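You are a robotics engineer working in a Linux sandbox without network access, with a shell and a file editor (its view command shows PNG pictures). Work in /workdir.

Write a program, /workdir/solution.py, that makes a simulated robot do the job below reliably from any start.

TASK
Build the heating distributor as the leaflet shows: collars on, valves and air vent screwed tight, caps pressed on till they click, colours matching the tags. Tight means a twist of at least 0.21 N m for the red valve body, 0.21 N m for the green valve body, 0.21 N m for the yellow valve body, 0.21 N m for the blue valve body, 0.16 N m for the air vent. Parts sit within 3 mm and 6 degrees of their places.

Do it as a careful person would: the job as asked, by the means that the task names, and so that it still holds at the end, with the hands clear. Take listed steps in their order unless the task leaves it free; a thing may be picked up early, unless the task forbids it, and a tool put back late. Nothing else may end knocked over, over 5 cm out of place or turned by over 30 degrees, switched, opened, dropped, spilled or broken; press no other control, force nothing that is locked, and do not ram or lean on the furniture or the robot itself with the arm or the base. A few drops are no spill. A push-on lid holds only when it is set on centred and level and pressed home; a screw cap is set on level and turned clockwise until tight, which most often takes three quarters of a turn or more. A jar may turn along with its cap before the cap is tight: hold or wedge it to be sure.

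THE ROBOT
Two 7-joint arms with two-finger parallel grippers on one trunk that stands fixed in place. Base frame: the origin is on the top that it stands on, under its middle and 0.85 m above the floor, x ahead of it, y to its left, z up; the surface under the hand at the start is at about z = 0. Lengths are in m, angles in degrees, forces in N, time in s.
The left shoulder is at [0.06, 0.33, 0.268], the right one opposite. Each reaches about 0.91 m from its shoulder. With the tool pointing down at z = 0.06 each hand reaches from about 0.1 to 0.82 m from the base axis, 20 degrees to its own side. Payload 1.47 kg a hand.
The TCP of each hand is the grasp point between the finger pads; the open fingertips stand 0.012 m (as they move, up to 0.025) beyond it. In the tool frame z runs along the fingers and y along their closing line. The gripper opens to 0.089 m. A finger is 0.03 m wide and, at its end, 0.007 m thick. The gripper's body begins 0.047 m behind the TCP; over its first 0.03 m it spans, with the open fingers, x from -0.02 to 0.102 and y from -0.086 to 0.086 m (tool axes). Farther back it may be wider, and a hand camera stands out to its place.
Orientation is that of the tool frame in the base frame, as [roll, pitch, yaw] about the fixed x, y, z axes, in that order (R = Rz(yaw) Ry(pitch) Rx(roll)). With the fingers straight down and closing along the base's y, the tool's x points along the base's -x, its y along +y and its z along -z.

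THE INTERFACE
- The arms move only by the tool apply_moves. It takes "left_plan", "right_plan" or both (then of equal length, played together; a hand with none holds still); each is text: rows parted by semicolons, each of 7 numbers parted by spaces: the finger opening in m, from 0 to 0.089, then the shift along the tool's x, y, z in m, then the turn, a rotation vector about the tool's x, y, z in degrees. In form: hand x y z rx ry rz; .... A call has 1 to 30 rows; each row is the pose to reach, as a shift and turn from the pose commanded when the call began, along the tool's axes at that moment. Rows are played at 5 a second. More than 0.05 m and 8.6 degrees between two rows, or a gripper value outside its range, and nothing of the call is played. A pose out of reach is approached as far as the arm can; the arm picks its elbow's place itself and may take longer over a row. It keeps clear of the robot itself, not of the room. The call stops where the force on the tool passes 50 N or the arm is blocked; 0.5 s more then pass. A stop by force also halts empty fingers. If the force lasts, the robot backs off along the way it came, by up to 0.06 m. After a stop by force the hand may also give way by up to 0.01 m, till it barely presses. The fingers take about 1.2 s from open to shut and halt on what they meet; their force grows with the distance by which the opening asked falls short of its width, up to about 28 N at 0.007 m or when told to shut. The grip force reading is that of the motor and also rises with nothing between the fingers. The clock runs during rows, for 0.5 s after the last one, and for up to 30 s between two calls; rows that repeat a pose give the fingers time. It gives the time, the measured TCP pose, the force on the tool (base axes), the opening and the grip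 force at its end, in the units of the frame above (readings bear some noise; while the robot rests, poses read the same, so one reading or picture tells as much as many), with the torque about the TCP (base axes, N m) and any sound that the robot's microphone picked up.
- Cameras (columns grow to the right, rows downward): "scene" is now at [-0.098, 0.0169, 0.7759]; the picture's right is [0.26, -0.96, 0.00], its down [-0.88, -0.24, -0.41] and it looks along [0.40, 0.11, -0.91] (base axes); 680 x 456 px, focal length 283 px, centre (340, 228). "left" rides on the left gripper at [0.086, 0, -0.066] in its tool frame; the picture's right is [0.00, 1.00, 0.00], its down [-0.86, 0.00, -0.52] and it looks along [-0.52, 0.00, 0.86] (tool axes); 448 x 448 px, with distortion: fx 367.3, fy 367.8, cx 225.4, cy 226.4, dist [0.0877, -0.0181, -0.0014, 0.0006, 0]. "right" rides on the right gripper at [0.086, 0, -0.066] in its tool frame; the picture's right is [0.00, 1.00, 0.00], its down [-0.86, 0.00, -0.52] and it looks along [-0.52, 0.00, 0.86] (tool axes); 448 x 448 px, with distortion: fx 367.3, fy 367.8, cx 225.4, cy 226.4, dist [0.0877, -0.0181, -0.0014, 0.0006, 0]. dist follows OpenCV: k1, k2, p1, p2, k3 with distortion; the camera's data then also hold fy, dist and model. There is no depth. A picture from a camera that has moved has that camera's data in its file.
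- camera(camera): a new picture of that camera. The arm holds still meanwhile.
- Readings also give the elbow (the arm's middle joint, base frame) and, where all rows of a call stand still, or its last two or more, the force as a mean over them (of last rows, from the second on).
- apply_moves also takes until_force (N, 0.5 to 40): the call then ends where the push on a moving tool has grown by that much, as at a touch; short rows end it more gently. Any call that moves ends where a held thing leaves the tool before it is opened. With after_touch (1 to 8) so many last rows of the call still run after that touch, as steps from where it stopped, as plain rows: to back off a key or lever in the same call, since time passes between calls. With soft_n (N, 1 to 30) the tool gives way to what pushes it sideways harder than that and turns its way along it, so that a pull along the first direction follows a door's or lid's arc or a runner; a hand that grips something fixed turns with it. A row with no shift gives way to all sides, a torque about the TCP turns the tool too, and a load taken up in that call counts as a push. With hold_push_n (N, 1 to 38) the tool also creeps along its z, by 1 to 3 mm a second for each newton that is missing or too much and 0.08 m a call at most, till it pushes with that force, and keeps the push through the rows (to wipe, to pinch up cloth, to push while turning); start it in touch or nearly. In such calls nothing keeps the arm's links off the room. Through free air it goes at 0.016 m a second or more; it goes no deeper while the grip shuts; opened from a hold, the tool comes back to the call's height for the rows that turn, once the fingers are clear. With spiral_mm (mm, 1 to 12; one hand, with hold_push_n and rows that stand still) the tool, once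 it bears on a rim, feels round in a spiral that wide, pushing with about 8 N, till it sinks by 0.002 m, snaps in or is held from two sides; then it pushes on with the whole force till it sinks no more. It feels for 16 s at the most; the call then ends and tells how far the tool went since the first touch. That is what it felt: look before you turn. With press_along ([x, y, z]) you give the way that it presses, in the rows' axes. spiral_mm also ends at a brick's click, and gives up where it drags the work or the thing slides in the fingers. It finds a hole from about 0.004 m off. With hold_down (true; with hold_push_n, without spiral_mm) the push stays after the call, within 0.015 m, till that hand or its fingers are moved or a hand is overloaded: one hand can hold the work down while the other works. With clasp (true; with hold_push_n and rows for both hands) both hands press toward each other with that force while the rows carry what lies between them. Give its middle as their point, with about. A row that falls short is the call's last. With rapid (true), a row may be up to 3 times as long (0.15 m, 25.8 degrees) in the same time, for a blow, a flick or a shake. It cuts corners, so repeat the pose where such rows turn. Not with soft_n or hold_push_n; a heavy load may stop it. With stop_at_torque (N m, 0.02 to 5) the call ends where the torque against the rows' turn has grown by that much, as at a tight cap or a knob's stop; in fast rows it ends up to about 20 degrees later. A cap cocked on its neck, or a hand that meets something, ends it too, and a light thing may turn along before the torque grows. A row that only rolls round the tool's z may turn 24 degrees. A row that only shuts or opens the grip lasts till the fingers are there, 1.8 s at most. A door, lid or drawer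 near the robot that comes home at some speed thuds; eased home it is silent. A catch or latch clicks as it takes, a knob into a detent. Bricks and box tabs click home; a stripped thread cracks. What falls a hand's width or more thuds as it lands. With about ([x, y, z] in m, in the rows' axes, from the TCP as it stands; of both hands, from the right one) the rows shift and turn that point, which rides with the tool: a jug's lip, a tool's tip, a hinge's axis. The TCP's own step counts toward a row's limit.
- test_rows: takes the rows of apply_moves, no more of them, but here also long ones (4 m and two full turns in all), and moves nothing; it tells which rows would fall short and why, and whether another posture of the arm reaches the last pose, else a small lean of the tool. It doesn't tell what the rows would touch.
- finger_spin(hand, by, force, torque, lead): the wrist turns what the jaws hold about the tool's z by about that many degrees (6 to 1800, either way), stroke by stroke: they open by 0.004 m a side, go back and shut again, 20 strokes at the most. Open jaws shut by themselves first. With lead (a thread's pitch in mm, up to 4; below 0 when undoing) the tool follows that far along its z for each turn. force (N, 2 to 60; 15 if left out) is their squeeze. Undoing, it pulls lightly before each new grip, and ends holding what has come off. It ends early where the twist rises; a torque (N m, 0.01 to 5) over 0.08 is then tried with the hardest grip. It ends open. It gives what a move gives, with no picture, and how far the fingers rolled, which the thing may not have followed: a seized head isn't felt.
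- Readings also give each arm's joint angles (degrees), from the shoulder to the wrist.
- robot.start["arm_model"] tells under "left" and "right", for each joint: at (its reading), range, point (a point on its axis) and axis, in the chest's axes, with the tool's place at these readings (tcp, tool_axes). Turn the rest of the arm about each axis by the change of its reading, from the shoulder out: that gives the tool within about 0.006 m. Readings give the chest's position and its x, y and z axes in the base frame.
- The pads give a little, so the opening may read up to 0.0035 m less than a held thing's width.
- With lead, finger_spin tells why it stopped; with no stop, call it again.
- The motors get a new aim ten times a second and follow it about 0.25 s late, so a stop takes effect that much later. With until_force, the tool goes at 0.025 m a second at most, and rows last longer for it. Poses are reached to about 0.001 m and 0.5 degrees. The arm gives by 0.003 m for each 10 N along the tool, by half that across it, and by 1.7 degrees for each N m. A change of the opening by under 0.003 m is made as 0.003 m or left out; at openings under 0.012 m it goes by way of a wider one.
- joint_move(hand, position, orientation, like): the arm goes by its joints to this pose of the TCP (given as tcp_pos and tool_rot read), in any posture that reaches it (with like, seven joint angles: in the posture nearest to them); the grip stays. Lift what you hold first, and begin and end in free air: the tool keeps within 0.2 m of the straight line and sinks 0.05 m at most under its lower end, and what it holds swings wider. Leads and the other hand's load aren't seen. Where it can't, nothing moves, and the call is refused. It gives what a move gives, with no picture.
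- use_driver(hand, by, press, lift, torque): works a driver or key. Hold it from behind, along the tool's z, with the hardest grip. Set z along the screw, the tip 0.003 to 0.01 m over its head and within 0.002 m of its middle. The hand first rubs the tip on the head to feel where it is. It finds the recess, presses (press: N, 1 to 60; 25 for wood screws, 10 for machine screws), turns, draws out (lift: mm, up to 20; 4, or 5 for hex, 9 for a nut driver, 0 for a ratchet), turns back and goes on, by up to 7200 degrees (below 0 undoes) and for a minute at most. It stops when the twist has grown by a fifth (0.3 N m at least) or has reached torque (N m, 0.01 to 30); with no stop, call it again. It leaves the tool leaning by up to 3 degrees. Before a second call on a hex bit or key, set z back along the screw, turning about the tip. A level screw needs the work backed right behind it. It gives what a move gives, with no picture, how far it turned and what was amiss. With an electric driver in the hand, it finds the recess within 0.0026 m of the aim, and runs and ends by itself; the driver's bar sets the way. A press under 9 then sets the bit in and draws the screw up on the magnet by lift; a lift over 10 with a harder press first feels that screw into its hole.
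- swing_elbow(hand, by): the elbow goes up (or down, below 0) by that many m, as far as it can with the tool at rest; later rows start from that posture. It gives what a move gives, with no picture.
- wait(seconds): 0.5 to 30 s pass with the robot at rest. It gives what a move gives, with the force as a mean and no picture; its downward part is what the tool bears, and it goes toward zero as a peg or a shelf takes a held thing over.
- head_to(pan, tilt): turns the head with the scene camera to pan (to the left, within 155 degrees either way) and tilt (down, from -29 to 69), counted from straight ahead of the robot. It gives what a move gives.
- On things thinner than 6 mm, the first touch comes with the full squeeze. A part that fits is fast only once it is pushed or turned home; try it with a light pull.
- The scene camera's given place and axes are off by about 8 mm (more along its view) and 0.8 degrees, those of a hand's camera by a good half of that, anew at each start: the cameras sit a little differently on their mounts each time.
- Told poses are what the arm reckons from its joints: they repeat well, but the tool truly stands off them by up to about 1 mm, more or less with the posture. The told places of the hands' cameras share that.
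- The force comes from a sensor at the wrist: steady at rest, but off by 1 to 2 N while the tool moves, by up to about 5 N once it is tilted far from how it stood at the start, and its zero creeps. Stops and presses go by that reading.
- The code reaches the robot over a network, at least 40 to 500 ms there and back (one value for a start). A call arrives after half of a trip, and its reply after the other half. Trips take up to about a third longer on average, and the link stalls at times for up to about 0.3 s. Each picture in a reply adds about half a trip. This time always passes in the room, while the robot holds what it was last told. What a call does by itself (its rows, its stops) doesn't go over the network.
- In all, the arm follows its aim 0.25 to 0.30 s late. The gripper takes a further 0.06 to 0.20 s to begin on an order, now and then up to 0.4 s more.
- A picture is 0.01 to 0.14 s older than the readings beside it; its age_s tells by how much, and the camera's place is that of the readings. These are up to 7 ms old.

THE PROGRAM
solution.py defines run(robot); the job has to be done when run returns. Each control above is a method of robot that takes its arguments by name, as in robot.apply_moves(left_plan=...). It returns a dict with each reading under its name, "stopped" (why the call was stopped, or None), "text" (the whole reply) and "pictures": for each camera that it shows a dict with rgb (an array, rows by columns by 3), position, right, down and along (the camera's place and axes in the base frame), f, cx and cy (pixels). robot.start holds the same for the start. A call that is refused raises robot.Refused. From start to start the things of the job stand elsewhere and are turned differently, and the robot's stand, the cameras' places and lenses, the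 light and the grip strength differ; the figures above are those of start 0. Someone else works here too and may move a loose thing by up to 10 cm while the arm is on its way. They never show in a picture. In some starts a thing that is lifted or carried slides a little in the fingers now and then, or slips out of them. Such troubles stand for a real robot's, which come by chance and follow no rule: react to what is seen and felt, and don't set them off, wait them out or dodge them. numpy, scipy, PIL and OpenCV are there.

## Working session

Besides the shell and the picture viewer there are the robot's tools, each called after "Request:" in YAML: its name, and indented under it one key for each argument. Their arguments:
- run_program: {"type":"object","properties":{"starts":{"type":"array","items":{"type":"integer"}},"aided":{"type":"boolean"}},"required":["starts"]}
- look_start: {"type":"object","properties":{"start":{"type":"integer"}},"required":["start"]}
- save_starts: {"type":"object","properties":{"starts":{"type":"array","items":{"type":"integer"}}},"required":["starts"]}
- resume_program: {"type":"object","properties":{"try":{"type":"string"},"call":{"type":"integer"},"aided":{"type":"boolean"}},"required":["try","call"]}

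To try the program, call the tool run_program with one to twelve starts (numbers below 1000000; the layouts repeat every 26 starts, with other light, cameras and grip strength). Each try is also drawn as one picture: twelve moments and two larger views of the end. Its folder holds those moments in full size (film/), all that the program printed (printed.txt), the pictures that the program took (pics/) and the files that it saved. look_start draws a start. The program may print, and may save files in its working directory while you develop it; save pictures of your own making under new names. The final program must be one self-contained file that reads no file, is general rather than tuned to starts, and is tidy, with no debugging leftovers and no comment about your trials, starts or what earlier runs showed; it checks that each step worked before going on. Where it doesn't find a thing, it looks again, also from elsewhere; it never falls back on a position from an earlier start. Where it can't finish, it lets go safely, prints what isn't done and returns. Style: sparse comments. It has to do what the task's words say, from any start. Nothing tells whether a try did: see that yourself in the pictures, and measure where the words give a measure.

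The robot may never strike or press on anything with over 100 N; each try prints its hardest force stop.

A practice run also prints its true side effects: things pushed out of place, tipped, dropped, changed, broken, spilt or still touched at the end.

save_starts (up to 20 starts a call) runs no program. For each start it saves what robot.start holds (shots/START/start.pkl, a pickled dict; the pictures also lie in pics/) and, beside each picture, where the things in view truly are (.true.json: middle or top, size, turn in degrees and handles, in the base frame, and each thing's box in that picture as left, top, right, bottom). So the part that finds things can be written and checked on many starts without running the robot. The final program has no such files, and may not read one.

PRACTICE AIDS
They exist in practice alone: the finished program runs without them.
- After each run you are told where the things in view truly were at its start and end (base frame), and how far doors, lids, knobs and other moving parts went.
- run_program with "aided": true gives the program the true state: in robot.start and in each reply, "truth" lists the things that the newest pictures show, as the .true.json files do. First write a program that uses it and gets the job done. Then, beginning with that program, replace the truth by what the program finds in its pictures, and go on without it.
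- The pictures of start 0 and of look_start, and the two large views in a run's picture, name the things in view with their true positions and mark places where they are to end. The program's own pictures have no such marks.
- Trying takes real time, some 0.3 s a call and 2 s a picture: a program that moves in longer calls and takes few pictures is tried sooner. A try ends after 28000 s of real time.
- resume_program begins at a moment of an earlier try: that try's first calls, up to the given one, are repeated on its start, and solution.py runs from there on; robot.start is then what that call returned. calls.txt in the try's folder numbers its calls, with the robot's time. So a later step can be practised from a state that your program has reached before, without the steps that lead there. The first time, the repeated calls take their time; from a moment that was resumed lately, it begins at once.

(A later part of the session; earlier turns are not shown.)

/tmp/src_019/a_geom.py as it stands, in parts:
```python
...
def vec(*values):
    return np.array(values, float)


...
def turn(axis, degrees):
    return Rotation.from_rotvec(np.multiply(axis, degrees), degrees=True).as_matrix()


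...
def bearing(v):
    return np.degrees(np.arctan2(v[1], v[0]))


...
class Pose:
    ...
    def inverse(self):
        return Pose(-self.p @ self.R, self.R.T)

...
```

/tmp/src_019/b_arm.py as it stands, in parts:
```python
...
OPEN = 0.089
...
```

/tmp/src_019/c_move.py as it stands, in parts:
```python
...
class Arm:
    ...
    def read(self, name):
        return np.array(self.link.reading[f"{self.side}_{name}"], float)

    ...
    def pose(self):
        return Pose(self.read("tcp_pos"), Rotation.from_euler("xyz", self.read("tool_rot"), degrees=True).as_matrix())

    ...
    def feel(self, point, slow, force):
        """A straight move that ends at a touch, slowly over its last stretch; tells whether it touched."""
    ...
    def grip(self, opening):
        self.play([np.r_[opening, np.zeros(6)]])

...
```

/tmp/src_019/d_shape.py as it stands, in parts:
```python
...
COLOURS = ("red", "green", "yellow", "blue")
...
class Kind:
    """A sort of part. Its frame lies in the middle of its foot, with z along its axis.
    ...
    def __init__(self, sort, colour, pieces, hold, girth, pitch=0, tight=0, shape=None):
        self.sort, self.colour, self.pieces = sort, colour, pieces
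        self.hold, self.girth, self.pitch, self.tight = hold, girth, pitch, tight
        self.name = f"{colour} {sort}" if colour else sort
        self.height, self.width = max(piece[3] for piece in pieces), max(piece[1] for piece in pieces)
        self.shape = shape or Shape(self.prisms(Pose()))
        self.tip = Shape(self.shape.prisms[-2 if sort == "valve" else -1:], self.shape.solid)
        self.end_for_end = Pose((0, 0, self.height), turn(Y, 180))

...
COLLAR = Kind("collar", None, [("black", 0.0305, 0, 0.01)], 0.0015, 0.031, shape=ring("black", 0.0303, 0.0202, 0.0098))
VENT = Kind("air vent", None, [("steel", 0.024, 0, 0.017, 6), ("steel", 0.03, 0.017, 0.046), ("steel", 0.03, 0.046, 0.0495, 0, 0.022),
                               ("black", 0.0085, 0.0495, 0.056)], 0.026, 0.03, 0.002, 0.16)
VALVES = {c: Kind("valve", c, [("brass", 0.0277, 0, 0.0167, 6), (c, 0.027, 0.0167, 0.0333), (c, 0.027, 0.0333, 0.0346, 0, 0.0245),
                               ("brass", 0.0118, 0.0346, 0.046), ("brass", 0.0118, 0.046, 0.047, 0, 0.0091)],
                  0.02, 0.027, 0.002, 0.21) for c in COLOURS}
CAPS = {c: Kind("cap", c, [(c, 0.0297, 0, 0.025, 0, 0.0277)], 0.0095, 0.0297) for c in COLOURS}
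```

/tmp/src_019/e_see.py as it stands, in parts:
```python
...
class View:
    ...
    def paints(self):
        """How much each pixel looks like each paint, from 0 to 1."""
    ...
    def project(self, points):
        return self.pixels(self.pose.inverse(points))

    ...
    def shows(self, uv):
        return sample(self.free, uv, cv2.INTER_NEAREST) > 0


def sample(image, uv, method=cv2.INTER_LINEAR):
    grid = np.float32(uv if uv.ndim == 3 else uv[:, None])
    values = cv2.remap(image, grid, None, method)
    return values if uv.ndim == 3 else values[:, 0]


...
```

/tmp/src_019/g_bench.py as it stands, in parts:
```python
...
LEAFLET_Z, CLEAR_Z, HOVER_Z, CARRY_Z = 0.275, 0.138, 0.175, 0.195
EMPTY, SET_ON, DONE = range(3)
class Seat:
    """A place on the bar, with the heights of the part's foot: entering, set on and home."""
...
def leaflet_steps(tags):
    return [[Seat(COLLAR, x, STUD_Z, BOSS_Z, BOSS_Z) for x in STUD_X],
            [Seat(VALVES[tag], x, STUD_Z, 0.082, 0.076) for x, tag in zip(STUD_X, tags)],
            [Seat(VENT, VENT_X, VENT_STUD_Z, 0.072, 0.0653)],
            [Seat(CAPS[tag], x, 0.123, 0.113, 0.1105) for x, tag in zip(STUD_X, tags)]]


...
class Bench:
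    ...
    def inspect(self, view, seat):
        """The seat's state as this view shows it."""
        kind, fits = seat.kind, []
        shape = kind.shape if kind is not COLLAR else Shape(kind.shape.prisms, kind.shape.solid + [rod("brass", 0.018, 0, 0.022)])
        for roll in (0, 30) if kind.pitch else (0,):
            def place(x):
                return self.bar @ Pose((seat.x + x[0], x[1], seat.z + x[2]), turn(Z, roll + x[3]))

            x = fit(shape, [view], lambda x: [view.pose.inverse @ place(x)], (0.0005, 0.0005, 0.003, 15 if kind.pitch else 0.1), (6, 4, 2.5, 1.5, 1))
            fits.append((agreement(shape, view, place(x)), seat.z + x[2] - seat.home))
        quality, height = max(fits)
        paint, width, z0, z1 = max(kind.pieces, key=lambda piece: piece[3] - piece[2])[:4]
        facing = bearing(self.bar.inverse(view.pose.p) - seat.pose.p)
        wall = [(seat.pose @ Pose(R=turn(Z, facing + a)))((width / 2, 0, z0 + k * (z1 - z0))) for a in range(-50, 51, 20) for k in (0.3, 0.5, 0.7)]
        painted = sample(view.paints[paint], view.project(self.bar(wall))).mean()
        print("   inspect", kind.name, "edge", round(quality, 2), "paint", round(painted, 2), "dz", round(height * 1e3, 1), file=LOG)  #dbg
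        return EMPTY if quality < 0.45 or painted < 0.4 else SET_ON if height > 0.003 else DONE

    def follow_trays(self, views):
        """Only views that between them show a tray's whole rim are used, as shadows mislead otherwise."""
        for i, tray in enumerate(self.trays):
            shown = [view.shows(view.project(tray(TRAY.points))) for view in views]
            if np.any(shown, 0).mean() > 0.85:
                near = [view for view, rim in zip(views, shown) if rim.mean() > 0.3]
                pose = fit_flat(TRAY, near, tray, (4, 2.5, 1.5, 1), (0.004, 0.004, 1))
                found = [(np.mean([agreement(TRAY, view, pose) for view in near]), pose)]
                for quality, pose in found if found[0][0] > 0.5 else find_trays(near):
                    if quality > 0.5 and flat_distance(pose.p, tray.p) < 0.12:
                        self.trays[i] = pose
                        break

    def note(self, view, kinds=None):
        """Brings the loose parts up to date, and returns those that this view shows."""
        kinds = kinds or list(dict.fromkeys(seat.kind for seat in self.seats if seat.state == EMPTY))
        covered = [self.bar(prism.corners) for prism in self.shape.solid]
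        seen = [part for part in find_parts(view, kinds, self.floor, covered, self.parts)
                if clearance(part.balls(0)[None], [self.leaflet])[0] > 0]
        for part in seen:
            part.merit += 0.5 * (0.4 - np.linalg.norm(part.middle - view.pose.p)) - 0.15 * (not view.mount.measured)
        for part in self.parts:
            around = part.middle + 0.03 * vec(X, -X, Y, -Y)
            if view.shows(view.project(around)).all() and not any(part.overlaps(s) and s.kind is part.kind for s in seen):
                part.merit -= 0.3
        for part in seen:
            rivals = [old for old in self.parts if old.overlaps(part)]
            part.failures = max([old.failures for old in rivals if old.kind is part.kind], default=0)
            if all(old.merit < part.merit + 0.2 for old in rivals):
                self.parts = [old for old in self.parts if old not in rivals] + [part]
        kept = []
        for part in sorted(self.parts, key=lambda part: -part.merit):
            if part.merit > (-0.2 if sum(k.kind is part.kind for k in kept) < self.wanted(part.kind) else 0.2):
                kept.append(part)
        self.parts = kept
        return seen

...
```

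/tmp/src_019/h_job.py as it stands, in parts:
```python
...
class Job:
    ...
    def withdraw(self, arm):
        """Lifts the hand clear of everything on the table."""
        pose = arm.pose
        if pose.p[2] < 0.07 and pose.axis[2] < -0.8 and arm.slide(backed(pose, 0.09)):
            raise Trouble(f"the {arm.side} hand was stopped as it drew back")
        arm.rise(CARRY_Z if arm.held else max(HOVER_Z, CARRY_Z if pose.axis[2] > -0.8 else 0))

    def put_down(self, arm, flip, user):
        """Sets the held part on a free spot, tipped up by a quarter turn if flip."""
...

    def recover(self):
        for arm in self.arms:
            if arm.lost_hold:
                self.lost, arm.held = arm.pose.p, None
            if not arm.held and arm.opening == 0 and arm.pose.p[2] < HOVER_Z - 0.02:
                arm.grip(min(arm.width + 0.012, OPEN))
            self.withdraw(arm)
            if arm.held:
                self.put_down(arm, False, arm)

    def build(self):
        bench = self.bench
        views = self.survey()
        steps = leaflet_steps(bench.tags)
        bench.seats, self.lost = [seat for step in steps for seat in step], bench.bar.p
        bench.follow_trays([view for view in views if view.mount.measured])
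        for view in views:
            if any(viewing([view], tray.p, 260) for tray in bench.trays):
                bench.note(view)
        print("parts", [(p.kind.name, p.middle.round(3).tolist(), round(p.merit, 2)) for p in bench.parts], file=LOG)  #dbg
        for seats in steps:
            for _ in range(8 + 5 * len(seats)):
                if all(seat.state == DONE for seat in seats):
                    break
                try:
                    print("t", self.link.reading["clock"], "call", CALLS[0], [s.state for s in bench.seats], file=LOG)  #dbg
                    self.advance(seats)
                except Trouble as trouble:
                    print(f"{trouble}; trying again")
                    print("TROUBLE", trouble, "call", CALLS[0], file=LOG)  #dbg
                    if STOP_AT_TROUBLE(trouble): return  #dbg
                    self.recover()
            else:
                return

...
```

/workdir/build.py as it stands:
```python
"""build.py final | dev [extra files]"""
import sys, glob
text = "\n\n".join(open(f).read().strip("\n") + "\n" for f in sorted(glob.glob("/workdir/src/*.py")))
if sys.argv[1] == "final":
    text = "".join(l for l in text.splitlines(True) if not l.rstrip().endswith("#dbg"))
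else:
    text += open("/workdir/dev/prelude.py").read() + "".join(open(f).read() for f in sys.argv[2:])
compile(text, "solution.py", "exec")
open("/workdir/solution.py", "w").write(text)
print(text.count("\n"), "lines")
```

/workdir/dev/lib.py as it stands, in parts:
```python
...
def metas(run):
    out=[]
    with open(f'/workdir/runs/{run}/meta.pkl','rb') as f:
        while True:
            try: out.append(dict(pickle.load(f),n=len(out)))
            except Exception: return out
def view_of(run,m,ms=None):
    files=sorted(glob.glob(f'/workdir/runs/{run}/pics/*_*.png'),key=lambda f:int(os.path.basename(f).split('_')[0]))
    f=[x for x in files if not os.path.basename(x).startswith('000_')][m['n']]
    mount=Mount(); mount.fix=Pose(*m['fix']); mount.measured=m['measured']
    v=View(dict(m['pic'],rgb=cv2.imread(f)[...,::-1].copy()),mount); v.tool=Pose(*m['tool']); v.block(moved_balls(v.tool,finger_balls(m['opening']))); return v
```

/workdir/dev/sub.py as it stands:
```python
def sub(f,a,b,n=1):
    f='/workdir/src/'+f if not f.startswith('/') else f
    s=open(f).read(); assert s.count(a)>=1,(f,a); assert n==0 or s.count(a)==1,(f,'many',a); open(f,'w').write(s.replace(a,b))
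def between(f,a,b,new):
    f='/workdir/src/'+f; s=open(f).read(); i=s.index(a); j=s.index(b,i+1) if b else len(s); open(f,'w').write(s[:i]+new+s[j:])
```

```bash
cd /workdir; cat dev/sub.py; cat dev/t_find5.py; (time python3 dev/t_find5.py 0 > /tmp/f0_old.txt &  python3 dev/t_find5.py 1 > /tmp/f1_old.txt; wait); tail -n 12 /tmp/f0_old.txt /tmp/f1_old.txt | cut -c1-220
```

```text
def sub(f,a,b,n=1):
    f='/workdir/src/'+f if not f.startswith('/') else f
    s=open(f).read(); assert s.count(a)>=1,(f,a); assert n==0 or s.count(a)==1,(f,'many',a); open(f,'w').write(s.replace(a,b))
def between(f,a,b,new):
    f='/workdir/src/'+f; s=open(f).read(); i=s.index(a); j=s.index(b,i+1) if b else len(s); open(f,'w').write(s[:i]+new+s[j:])
exec(open('/workdir/dev/lib.py').read())
GT=pickle.load(open('/workdir/dev/gt.pkl','rb')); S=Shape(bar_prisms(COLOURS)); KINDS=[COLLAR,VENT,*VALVES.values(),*CAPS.values()]; K={k.name:k for k in KINDS}
rows=[]; ims=[]
for r in RUNS[int(sys.argv[1])::2]:
    V,M=load(r,True); sw=[v for v in V if v.tag=='sweep']; b=true_bar(V); trays=[p for q,p in find_trays(sw)[:2]]
    floor=lambda p: TRAY_FLOOR if any((np.abs(t.inverse(p)[:2])<TRAY_HALF).all() for t in trays) else 0
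    G=[Part(K[n],Pose(p,R)) for n,p,R,s in GT[r]['parts']]; t0=time.time()
    ymin=min(t.p[1] for t in trays)-0.155
    for v in V:
        if v.cam=='scene' or not v.mount.measured: continue
        F=find_parts(v,KINDS,floor,[b(p.corners) for p in S.solid],[]); F=[f for f in F if f.middle[1]>ymin]
        same=lambda f,g:g.kind is f.kind and np.linalg.norm(g.middle-f.middle)<0.006 and angle_between(g.pose.axis,f.pose.axis)<15
        for f in F:
            if r=='011_start11' and f.kind.name=='yellow valve': continue
            ok=any(same(f,g) for g in G); rows.append((f.kind.sort,ok,f.merit))
            if not ok: print('FALSE',r,V.index(v),f.kind.name,f.middle.round(3),round(f.merit,2)); ims.append(crop(v,f.middle,[(f.kind.shape,f.pose)],size=200))
        for g in G:
            c,m=stencil(g.kind.shape.solid,g.pose,v.project) if np.abs(v.project(g.middle)-224).max()<230 else (None,None)
            if m is None or v.pose.inverse(g.middle)[2]>0.52 or (r=='011_start11' and g.kind.name=='yellow valve'): continue
            if share(np.float32(v.free),c,sum(m.values()))>0.97 and not any(same(f,g) for f in F):
                print('MISS',r,V.index(v),g.kind.name); ims.append(crop(v,g.middle,[],size=200))
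for s in ('collar','valve','cap','air vent'):
    m=np.array([x[2] for x in rows if x[0]==s and x[1]]); print(s,len(m),np.percentile(m,(0,10,50,100)).round(2))
if ims: sheet(ims,6,f'/tmp/m{sys.argv[1]}.png')
==> /tmp/f0_old.txt <==
MISS 011_start2 5 red cap
FALSE 011_start2 11 yellow valve [0.264 0.075 0.018] 0.11
MISS 011_start2 11 blue valve
FALSE 011_start5 13 air vent [0.245 0.274 0.019] 0.04
FALSE 011_start16 4 air vent [ 0.252 -0.126  0.019] 0.06
collar 37 [0.12 0.23 0.45 0.66]
valve 23 [0.24 0.39 0.54 0.74]
cap 25 [0.09 0.33 0.47 0.58]
air vent 6 [0.22 0.29 0.43 0.57]

==> /tmp/f1_old.txt <==
FALSE 011_start3 2 air vent [0.281 0.542 0.019] -0.03
FALSE 011_start3 9 air vent [0.417 0.019 0.015] -0.07
FALSE 011_start3 15 air vent [0.417 0.016 0.015] -0.01
collar 35 [-0.01  0.29  0.42  0.64]
valve 22 [0.13 0.35 0.45 0.61]
cap 26 [0.3  0.39 0.54 0.61]
air vent 7 [0.2  0.21 0.46 0.67]
real	1m26.911s
user	1m26.023s
sys	0m0.263s
```

```bash
cd /workdir; python3 - <<'EOF'
exec(open('dev/sub.py').read())
between('d_shape.py','VENT = Kind(','VALVES =','''VENT = Kind("air vent", None, [("steel", 0.0238, 0, 0.018, 6), ("steel", 0.03, 0.018, 0.046), ("steel", 0.0299, 0.046, 0.0495, 0, 0.024),
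                               ("black", 0.008, 0.0495, 0.056)], 0.026, 0.03, 0.002, 0.16)
''')
sub('d_shape.py','[(c, 0.0297, 0, 0.025, 0, 0.0277)], 0.0095','[(c, 0.0303, 0, 0.0233), (c, 0.0303, 0.0233, 0.025, 0, 0.0265)], 0.0095')
sub('d_shape.py','[-2 if sort == "valve" else -1:]','[-2 if colour else -1:]')
EOF
(time python3 dev/t_find5.py 0 > /tmp/f0.txt &  python3 dev/t_find5.py 1 > /tmp/f1.txt; wait); tail -n 12 /tmp/f0.txt /tmp/f1.txt | cut -c1-220
```

```text
==> /tmp/f0.txt <==
MISS 011_start2 5 red cap
FALSE 011_start2 11 yellow valve [0.264 0.075 0.018] 0.11
MISS 011_start2 11 blue valve
FALSE 011_start5 13 air vent [0.245 0.274 0.019] 0.06
FALSE 011_start16 4 air vent [ 0.252 -0.127  0.019] 0.06
FALSE 011_start16 6 air vent [ 0.254 -0.137  0.019] 0.36
MISS 011_start16 6 air vent
collar 37 [0.12 0.23 0.45 0.66]
valve 23 [0.24 0.39 0.54 0.74]
cap 25 [0.18 0.31 0.38 0.53]
air vent 5 [0.35 0.36 0.38 0.57]

==> /tmp/f1.txt <==
FALSE 010_start13 2 air vent [0.239 0.723 0.032] 0.38
MISS 010_start13 2 collar
FALSE 011_start3 2 air vent [0.282 0.541 0.019] 0.0
FALSE 011_start3 15 air vent [0.416 0.016 0.015] -0.07
FALSE 011_start7 8 air vent [ 0.415 -0.033  0.015] -0.12
FALSE 011_start20 0 air vent [ 0.453 -0.322  0.015] 0.04
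FALSE 011_start20 4 air vent [0.247 0.106 0.032] 0.34
MISS 011_start20 4 collar
collar 33 [-0.01  0.32  0.43  0.64]
valve 22 [0.13 0.35 0.45 0.61]
cap 26 [0.3  0.36 0.49 0.57]
air vent 7 [0.2  0.23 0.36 0.65]
real	1m34.995s
user	1m34.174s
sys	0m0.200s
```

```bash
cd /workdir; python3 - <<'EOF'
exec(open('dev/sub.py').read())
between('d_shape.py','VENT = Kind(','VALVES =','''VENT = Kind("air vent", None, [("steel", 0.024, 0, 0.017, 6), ("steel", 0.03, 0.017, 0.046), ("steel", 0.03, 0.046, 0.0495, 0, 0.022),
                               ("black", 0.0085, 0.0495, 0.056)], 0.026, 0.03, 0.002, 0.16)
''')
EOF
cat > /tmp/t3.py <<'EOF'
exec(open('/workdir/dev/lib.py').read())
import io
# inspect on every near view: true state vs. reading
for run in ('019_start3','019_start7'):
    ms=metas(run); res={}
    for m in ms:
        if m['who'] not in ('verify',): continue
        v=view_of(run,m); b=Bench(); b.bar=Pose(*m['bar'])
        b.seats=[]
        for n,x,z,st in m['seats']:
            proto=[s for step in leaflet_steps(COLOURS) for s in step if s.kind.sort==K[n].sort][0]
            s=Seat(K[n],x,proto.entry,proto.start,proto.home); s.z=z if st else s.home; s.state=st; b.seats.append(s)
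        cur=[s for s in b.seats if s.state==1][0]
        for s in b.seats:
            if s is cur or (s.state==0 and abs(s.x-cur.x)<0.07 and (s.kind.sort==cur.kind.sort or s.kind is VENT) ) or (s.state==0 and s.x==cur.x and {'collar':'valve','valve':'cap'}.get(cur.kind.sort)==s.kind.sort):
                if not v.shows(v.project(b.bar(s.pose((np.zeros((1,3))))))).all(): continue
                LOG=io.StringIO(); r=b.inspect(v,s); t=LOG.getvalue().split()
                res.setdefault((s.kind.sort,s.state),[]).append((float(t[-5]),float(t[-3]),float(t[-1])))
    for k in sorted(res): print(run,k,res[k])
EOF
python3 /tmp/t3.py
```

```text
019_start3 ('air vent', 0) [(0.27, 0.0, 0.6), (0.13, 0.06, -0.1)]
019_start3 ('air vent', 1) [(0.68, 0.24, 0.5)]
019_start3 ('cap', 0) [(0.22, 1.0, 1.3), (0.26, 0.78, 0.6), (0.23, 0.75, 2.0), (0.22, 0.68, 1.3), (0.19, 1.0, 1.6), (0.23, 0.64, -1.2)]
019_start3 ('cap', 1) [(0.7, 0.95, -0.5), (0.72, 1.0, 0.2), (0.65, 0.96, 0.1), (0.75, 1.0, 0.0)]
019_start3 ('collar', 0) [(0.81, 0.0, -2.8), (0.84, 0.0, -3.1), (0.8, 0.0, -3.0)]
019_start3 ('collar', 1) [(0.69, 0.62, 0.8), (0.69, 0.49, 1.1), (0.75, 0.63, 0.2), (0.71, 0.82, -0.5)]
019_start3 ('valve', 0) [(0.27, 0.39, -2.8), (0.37, 0.32, -3.3), (0.38, 0.23, -3.3), (0.31, 0.31, 5.9), (0.3, 0.12, -2.3), (0.26, 0.6, 2.1)]
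019_start3 ('valve', 1) [(0.74, 1.0, 0.2), (0.72, 0.9, -0.5), (0.72, 1.0, 0.7), (0.75, 1.0, 0.1)]
019_start7 ('air vent', 0) [(0.19, 0.07, 2.4), (0.15, 0.11, 1.8)]
019_start7 ('air vent', 1) [(0.59, 0.76, 0.4)]
019_start7 ('cap', 0) [(0.2, 0.69, 1.2), (0.2, 0.84, 1.7), (0.24, 0.87, 2.1), (0.26, 0.99, 1.4), (0.17, 0.66, 0.7), (0.25, 0.92, 3.7), (0.25, 0.38, 0.8)]
019_start7 ('cap', 1) [(0.71, 0.96, -0.0), (0.85, 1.0, 0.4), (0.75, 1.0, 0.4), (0.74, 0.92, -1.1)]
019_start7 ('collar', 0) [(0.83, 0.0, -4.0), (0.83, 0.0, -4.3), (0.82, 0.0, -4.0)]
019_start7 ('collar', 1) [(0.7, 1.0, -0.5), (0.8, 0.77, 1.5), (0.76, 0.95, 0.4), (0.78, 0.89, 0.7)]
019_start7 ('valve', 0) [(0.33, 0.33, -4.4), (0.29, 0.19, -3.5), (0.34, 0.33, -3.7), (0.36, 0.32, -3.6), (0.2, 0.57, 1.1), (0.13, 0.43, 1.7), (0.28, 0.29, -2.6)]
019_start7 ('valve', 1) [(0.74, 0.93, -0.1), (0.71, 1.0, 0.3), (0.72, 0.95, 0.7), (0.76, 0.99, 0.2)]
```

```bash
cd /workdir; python3 - <<'EOF'
exec(open('dev/sub.py').read())
between('g_bench.py','        paint, width, z0, z1 = max(','    def follow_trays','''        # The boss under a collar has a collar's outline, so there the paint decides.
        facing = bearing(self.bar.inverse(view.pose.p) - seat.pose.p)
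        wall = [(seat.pose @ Pose(R=turn(Z, facing + a)))((0.015, 0, z)) for a in range(-50, 51, 20) for z in (0.003, 0.005, 0.007)]
        there = sample(view.paints["black"], view.project(self.bar(wall))).mean() > 0.22 if kind is COLLAR else quality > 0.48
        print("   inspect", kind.name, "edge", round(quality, 2), "paint", round(sample(view.paints["black"], view.project(self.bar(wall))).mean(), 2), "dz", round(height * 1e3, 1), file=LOG)  #dbg
        return EMPTY if not there else SET_ON if height > 0.003 else DONE

''')
sub('g_bench.py','def note(self, view, kinds=None):','def note(self, view):')
sub('g_bench.py','kinds = kinds or list(dict','kinds = list(dict')
between('h_job.py','    def recover(self):','    def build(self):','''    def empty_hand(self, arm, anywhere):
        if arm.lost_hold:
            self.lost, arm.held = arm.pose.p, None
        if arm.held and anywhere:
            arm.feel(arm.pose.p * vec(1, 1, 0), 0.04, 4)
            self.lost, arm.held = arm.pose.p, None
        if not arm.held and arm.opening == 0 and arm.pose.p[2] < HOVER_Z - 0.02:
            arm.grip(min(arm.width + 0.012, OPEN))
        self.withdraw(arm)
        if arm.held:
            self.put_down(arm, False, arm)

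    def recover(self):
        """Brings both hands up, empty."""
        for arm in self.arms:
            for attempt in range(4):
                try:
                    self.empty_hand(arm, attempt > 2)
                    break
                except Trouble as trouble:
                    print(trouble)
                    print("TROUBLE in recover", trouble, "call", CALLS[0], file=LOG)  #dbg

''')
EOF
cat > /tmp/x1.py <<'EOF'
_n=[0]
def STOP_AT_TROUBLE(t):
    _n[0]+=1
    return _n[0]>=10
EOF
cat > dev/sum.py <<'EOF'
"""short summary of runs: sum.py NNN"""
import sys,glob,re
for d in sorted(glob.glob(f'/workdir/runs/{sys.argv[1]}_*')):
    L=open(d+'/log.txt').read().splitlines()
    t=[l for l in L if l.startswith('t ')]
    print('==',d.split('/')[-1], t[-1] if t else '', '|', open(d+'/printed.txt').read().strip().splitlines()[-1:])
    for l in L:
        if 'TROUBLE' in l or 'LEANT' in l or ('HEARD' in l and 'snap' not in l) or l.startswith(('survey','tags')): print('  ',l[:150])
    ins={}
    for l in L:
        if 'inspect' in l:
            w=l.split(); s=w[-7]; ins.setdefault(s,[]).append(float(w[-3] if s=='collar' else w[-5]))
    print('   inspect min',{k:min(v) for k,v in ins.items()},'slips',sum('SLIP' in l for l in L),'set_on',sum('set_on' in l for l in L),'puts',sum('   put' in l for l in L),
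          'twists',[re.findall(r'([-\d.]+)\]',l)[0] for l in L if 'twists' in l], 'held min', min([max(map(float,re.findall(r'\(([\d.]+), \[',l))) for l in L if '   held' in l],default=0))
EOF
python3 build.py dev /tmp/x1.py
```

```text
1837 lines
```

Request:
run_program:
  starts: [39,28,38]

```text
start 39: the program ran to its end; ended at 1053 s after 634 calls; force stops 0; side effects: none; picture: runs/020_start39/film.png
truly, at the start (base frame, m): distributor bar middle [0.323, 0.349, 0.044], turned -79.0 degrees; seal collar middle [0.22, 0.824, 0.009], turned 52.0 degrees; seal collar middle [0.238, 0.724, 0.009], turned -148.0 degrees; seal collar middle [0.216, 0.664, 0.009], turned -139.0 degrees; seal collar middle [0.218, 0.612, 0.009], turned -96.0 degrees; red valve body middle [0.318, 0.675, 0.018], turned -36.0 degrees; red valve cap middle [0.227, 0.128, 0.017], turned 167.0 degrees; green valve body middle [0.32, 0.803, 0.028], turned -96.0 degrees; green valve cap middle [0.326, -0.009, 0.017], turned -134.0 degrees; yellow valve body middle [0.297, 0.603, 0.028], turned -96.0 degrees; yellow valve cap middle [0.271, 0.081, 0.017], turned -2.0 degrees; blue valve body middle [0.312, 0.737, 0.028], turned -96.0 degrees; blue valve cap middle [0.269, -0.102, 0.017], turned 12.0 degrees; air vent middle [0.321, 0.102, 0.019], turned -82.0 degrees; camping stove knob middle [0.435, 0.18, 0.05], turned to 0.0 degrees (shut 0.0, open 150.0); canister lever middle [0.429, 0.237, 0.062], turned to 0.0 degrees (shut 0.0, open 45.0)
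truly, at the end (base frame, m): distributor bar middle [0.321, 0.35, 0.044], turned -80.0 degrees; seal collar middle [0.336, 0.272, 0.071], turned -13.0 degrees; seal collar middle [0.325, 0.329, 0.071], turned 147.0 degrees; seal collar middle [0.304, 0.443, 0.071], turned -174.0 degrees; seal collar middle [0.314, 0.387, 0.071], turned -178.0 degrees; red valve body middle [0.304, 0.443, 0.099], turned -66.0 degrees; red valve cap middle [0.304, 0.443, 0.123], turned -137.0 degrees; green valve body middle [0.315, 0.386, 0.099], turned -163.0 degrees; green valve cap middle [0.315, 0.386, 0.123], turned -63.0 degrees; yellow valve body middle [0.325, 0.329, 0.099], turned -139.0 degrees; yellow valve cap middle [0.325, 0.329, 0.123], turned 39.0 degrees; blue valve body middle [0.336, 0.272, 0.099], turned -177.0 degrees; blue valve cap middle [0.336, 0.272, 0.123], turned -66.0 degrees; air vent middle [0.345, 0.221, 0.094], turned 137.0 degrees; leaflet middle [0.299, -0.377, 0.133], turned -91.0 degrees; small grey tray middle [0.269, 0.709, 0.006], turned -96.0 degrees
truly, parts that move: camping stove knob turns from 0 (shut) to 150 (open) degrees: 0 at the start, 0 to 0 on the way, 0 at the end; canister lever turns from 0 (shut) to 45 (open) degrees: 0 at the start, 0 to 0 on the way, 0 at the end; rice cooker cook button slides from 0 (shut) to 3 (open) mm: -0 at the start, -0 to -0 on the way, -0 at the end; canister cover turns from 0 (shut) to 88 (open) degrees: -0 at the start, -0 to -0 on the way, -0 at the end; kitchen scale tare button slides from 0 (shut) to 2 (open) mm: -0 at the start, -0 to -0 on the way, -0 at the end; lid lock handle turns from 0 (shut) to 90 (open) degrees: 0 at the start, 0 to 0 on the way, 0 at the end; rice cooker lid turns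 from 0 (shut) to 92 (open) degrees: -0 at the start, -0 to -0 on the way, -0 at the end; rice cooker cancel button slides from 0 (shut) to 3 (open) mm: -0 at the start, -0 to -0 on the way, -0 at the end
the blue valve was not gripped; trying again
the blue valve is not where it was; trying again
The distributor is built.

start 28: the program ran to its end; ended at 0 s after 0 calls; force stops 0; side effects: none; picture: runs/020_start28/film.png
truly, at the start (base frame, m): distributor bar middle [0.295, -0.17, 0.044], turned -92.0 degrees; seal collar middle [0.222, 0.309, 0.009], turned 10.0 degrees; seal collar middle [0.243, 0.225, 0.009], turned -93.0 degrees; seal collar middle [0.337, 0.169, 0.009], turned 16.0 degrees; seal collar middle [0.204, 0.071, 0.009], turned 52.0 degrees; red valve body middle [0.334, 0.222, 0.018], turned 179.0 degrees; red valve cap middle [0.223, -0.371, 0.017], turned 21.0 degrees; green valve body middle [0.327, 0.288, 0.028], turned -93.0 degrees; green valve cap middle [0.334, -0.439, 0.017], turned 135.0 degrees; yellow valve body middle [0.341, 0.105, 0.018], turned 53.0 degrees; yellow valve cap middle [0.303, -0.565, 0.017], turned 143.0 degrees; blue valve body middle [0.26, 0.086, 0.018], turned 110.0 degrees; blue valve cap middle [0.231, -0.567, 0.017], turned 178.0 degrees; air vent middle [0.315, -0.501, 0.019], turned 107.0 degrees; noodle pot middle [0.58, -0.135, 0.151], turned -90.0 degrees; leaflet middle [0.265, -0.885, 0.133], turned -91.0 degrees
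truly, at the end (base frame, m): distributor bar middle [0.295, -0.17, 0.044], turned -92.0 degrees; seal collar middle [0.222, 0.309, 0.009], turned 10.0 degrees; seal collar middle [0.243, 0.225, 0.009], turned -93.0 degrees; seal collar middle [0.337, 0.169, 0.009], turned 16.0 degrees; seal collar middle [0.204, 0.071, 0.009], turned 52.0 degrees; red valve body middle [0.334, 0.222, 0.018], turned 179.0 degrees; red valve cap middle [0.223, -0.371, 0.017], turned 21.0 degrees; green valve body middle [0.327, 0.288, 0.028], turned -93.0 degrees; green valve cap middle [0.334, -0.439, 0.017], turned 135.0 degrees; yellow valve body middle [0.341, 0.105, 0.018], turned 53.0 degrees; yellow valve cap middle [0.303, -0.565, 0.017], turned 143.0 degrees; blue valve body middle [0.26, 0.086, 0.018], turned 110.0 degrees; blue valve cap middle [0.231, -0.567, 0.017], turned 178.0 degrees; air vent middle [0.315, -0.501, 0.019], turned 107.0 degrees; noodle pot middle [0.58, -0.135, 0.151], turned -90.0 degrees; leaflet middle [0.265, -0.885, 0.133], turned -91.0 degrees
no clear way for the left arm
no clear way for the left arm
Not done: everything

start 38: the program ran to its end; ended at 313 s after 132 calls; force stops 0; side effects: none; picture: runs/020_start38/film.png
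truly, at the start (base frame, m): distributor bar middle [0.271, 0.075, 0.044], turned -1.0 degrees; seal collar middle [0.381, 0.51, 0.01], turned 2.0 degrees; seal collar middle [0.234, 0.296, 0.009], turned -114.0 degrees; red valve body middle [0.361, 0.447, 0.018], turned 31.0 degrees; red valve cap middle [0.318, -0.309, 0.017], turned 133.0 degrees; green valve cap middle [0.256, -0.394, 0.017], turned 90.0 degrees; yellow valve body middle [0.286, 0.352, 0.018], turned -135.0 degrees; yellow valve cap middle [0.204, -0.28, 0.017], turned -77.0 degrees; blue valve cap middle [0.256, -0.193, 0.017], turned -132.0 degrees; air vent middle [0.213, -0.337, 0.019], turned 123.0 degrees; lid lock handle middle [0.647, 0.415, 0.248], turned to 0.0 degrees (shut 0.0, open 90.0); rice cooker lid middle [0.656, 0.415, 0.211], turned to -0.0 degrees (shut 0.0, open 92.0); rice cooker cancel button middle [0.49, 0.451, 0.075], slid to -0.0 (shut 0.0, open 0.003); rice cooker cook button middle [0.49, 0.379, 0.075], slid to -0.0 (shut 0.0, open 0.003); canister lever middle [0.429, -0.063, 0.062], turned to 0.0 degrees (shut 0.0, open 45.0); camping stove knob middle [0.435, -0.12, 0.05], turned to 0.0 degrees (shut 0.0, open 150.0)
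truly, at the end (base frame, m): distributor bar middle [0.271, 0.074, 0.044], turned -1.0 degrees; seal collar middle [0.381, 0.51, 0.01], turned 3.0 degrees; seal collar middle [0.186, -0.036, 0.005], turned 3.0 degrees; seal collar middle [0.235, 0.074, 0.071], turned -165.0 degrees; seal collar middle [0.176, 0.075, 0.071], turned -115.0 degrees; red valve body middle [0.319, 0.177, 0.014], turned 131.0 degrees; red valve cap middle [0.318, -0.309, 0.017], turned 133.0 degrees; green valve body middle [0.309, 0.497, 0.018], turned -133.0 degrees; green valve cap middle [0.256, -0.394, 0.017], turned 90.0 degrees; yellow valve body middle [0.286, 0.352, 0.018], turned -135.0 degrees; yellow valve cap middle [0.204, -0.28, 0.017], turned -77.0 degrees; blue valve body middle [0.272, 0.43, 0.018], turned -118.0 degrees; blue valve cap middle [0.256, -0.193, 0.017], turned -132.0 degrees; air vent middle [0.213, -0.337, 0.019], turned 123.0 degrees; leaflet middle [0.296, -0.682, 0.133], turned -90.0 degrees; rice cooker cancel button middle [0.49, 0.451, 0.075], slid to -0.0 (shut 0.0, open 0.003)
truly, parts that move: lid lock handle turns from 0 (shut) to 90 (open) degrees: 0 at the start, 0 to 0 on the way, 0 at the end; rice cooker lid turns from 0 (shut) to 92 (open) degrees: -0 at the start, -0 to -0 on the way, -0 at the end; rice cooker cancel button slides from 0 (shut) to 3 (open) mm: -0 at the start, -0 to -0 on the way, -0 at the end; rice cooker cook button slides from 0 (shut) to 3 (open) mm: -0 at the start, -0 to -0 on the way, -0 at the end; canister lever turns from 0 (shut) to 45 (open) degrees: 0 at the start, 0 to 0 on the way, 0 at the end; camping stove knob turns from 0 (shut) to 150 (open) degrees: 0 at the start, 0 to 0 on the way, 0 at the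 end; canister cover turns from 0 (shut) to 88 (open) degrees: -0 at the start, -0 to -0 on the way, -0 at the end; kitchen scale tare button slides from 0 (shut) to 2 (open) mm: -0 at the start, -0 to -0 on the way, -0 at the end
the left arm was stopped on its way; trying again
the fingers can't get at the collar; trying again
the fingers can't get at the collar; trying again
the fingers can't get at the collar; trying again
the fingers can't get at the collar; trying again
the fingers can't get at the collar; trying again
the fingers can't get at the collar; trying again
the fingers can't get at the collar; trying again
the fingers can't get at the collar; trying again
the fingers can't get at the collar; trying again
Not done: collar, collar, red valve, green valve, yellow valve, blue valve, air vent, red cap, green cap, yellow cap, blue cap
```

```bash
cd /workdir; python3 dev/sum.py 020; tail -n 5 runs/020_start28/raw.txt | cut -c1-300
```

```text
== 020_start28  | ['Not done: everything']
   inspect min {} slips 0 set_on 0 puts 0 twists [] held min 0
== 020_start38 t 308.2 call 131 [2, 2, 0, 0, 0, 0, 0, 0, 0, 0, 0, 0, 0] | ['Not done: collar, collar, red valve, green valve, yellow valve, blue valve, air vent, red cap, green cap, yellow cap, blue cap']
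   survey 0.63 [0.313 0.076 0.   ] 179.0 [array([ 0.255, -0.294,  0.   ]), array([0.295, 0.412, 0.   ])]
   tags ['red', 'green', 'yellow', 'blue'] 1.12
      HEARD ['heard: thud'] call 78
   TROUBLE the left arm was stopped on its way call 78
   TROUBLE the fingers can't get at the collar call 113
   TROUBLE the fingers can't get at the collar call 115
   TROUBLE the fingers can't get at the collar call 117
   TROUBLE the fingers can't get at the collar call 119
   TROUBLE the fingers can't get at the collar call 121
   TROUBLE the fingers can't get at the collar call 125
   TROUBLE the fingers can't get at the collar call 127
   TROUBLE the fingers can't get at the collar call 129
   TROUBLE the fingers can't get at the collar call 131
   inspect min {'collar': 0.94} slips 0 set_on 2 puts 1 twists [] held min 0.78
== 020_start39 t 963.5 call 567 [2, 2, 2, 2, 2, 2, 2, 2, 2, 2, 2, 2, 0] | ['The distributor is built.']
   survey 0.71 [0.322 0.347 0.   ] -79.0 [array([0.269, 0.708, 0.   ]), array([ 0.271, -0.   ,  0.   ])]
   tags ['red', 'green', 'yellow', 'blue'] 1.37
   TROUBLE the blue valve was not gripped call 179
   TROUBLE the blue valve is not where it was call 235
   inspect min {'collar': 0.76, 'valve': 0.72, 'vent': 0.67, 'cap': 0.62} slips 1 set_on 30 puts 4 twists ['0.41', '0.34', '0.44', '0.44', '0.26'] held min 0.62
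```

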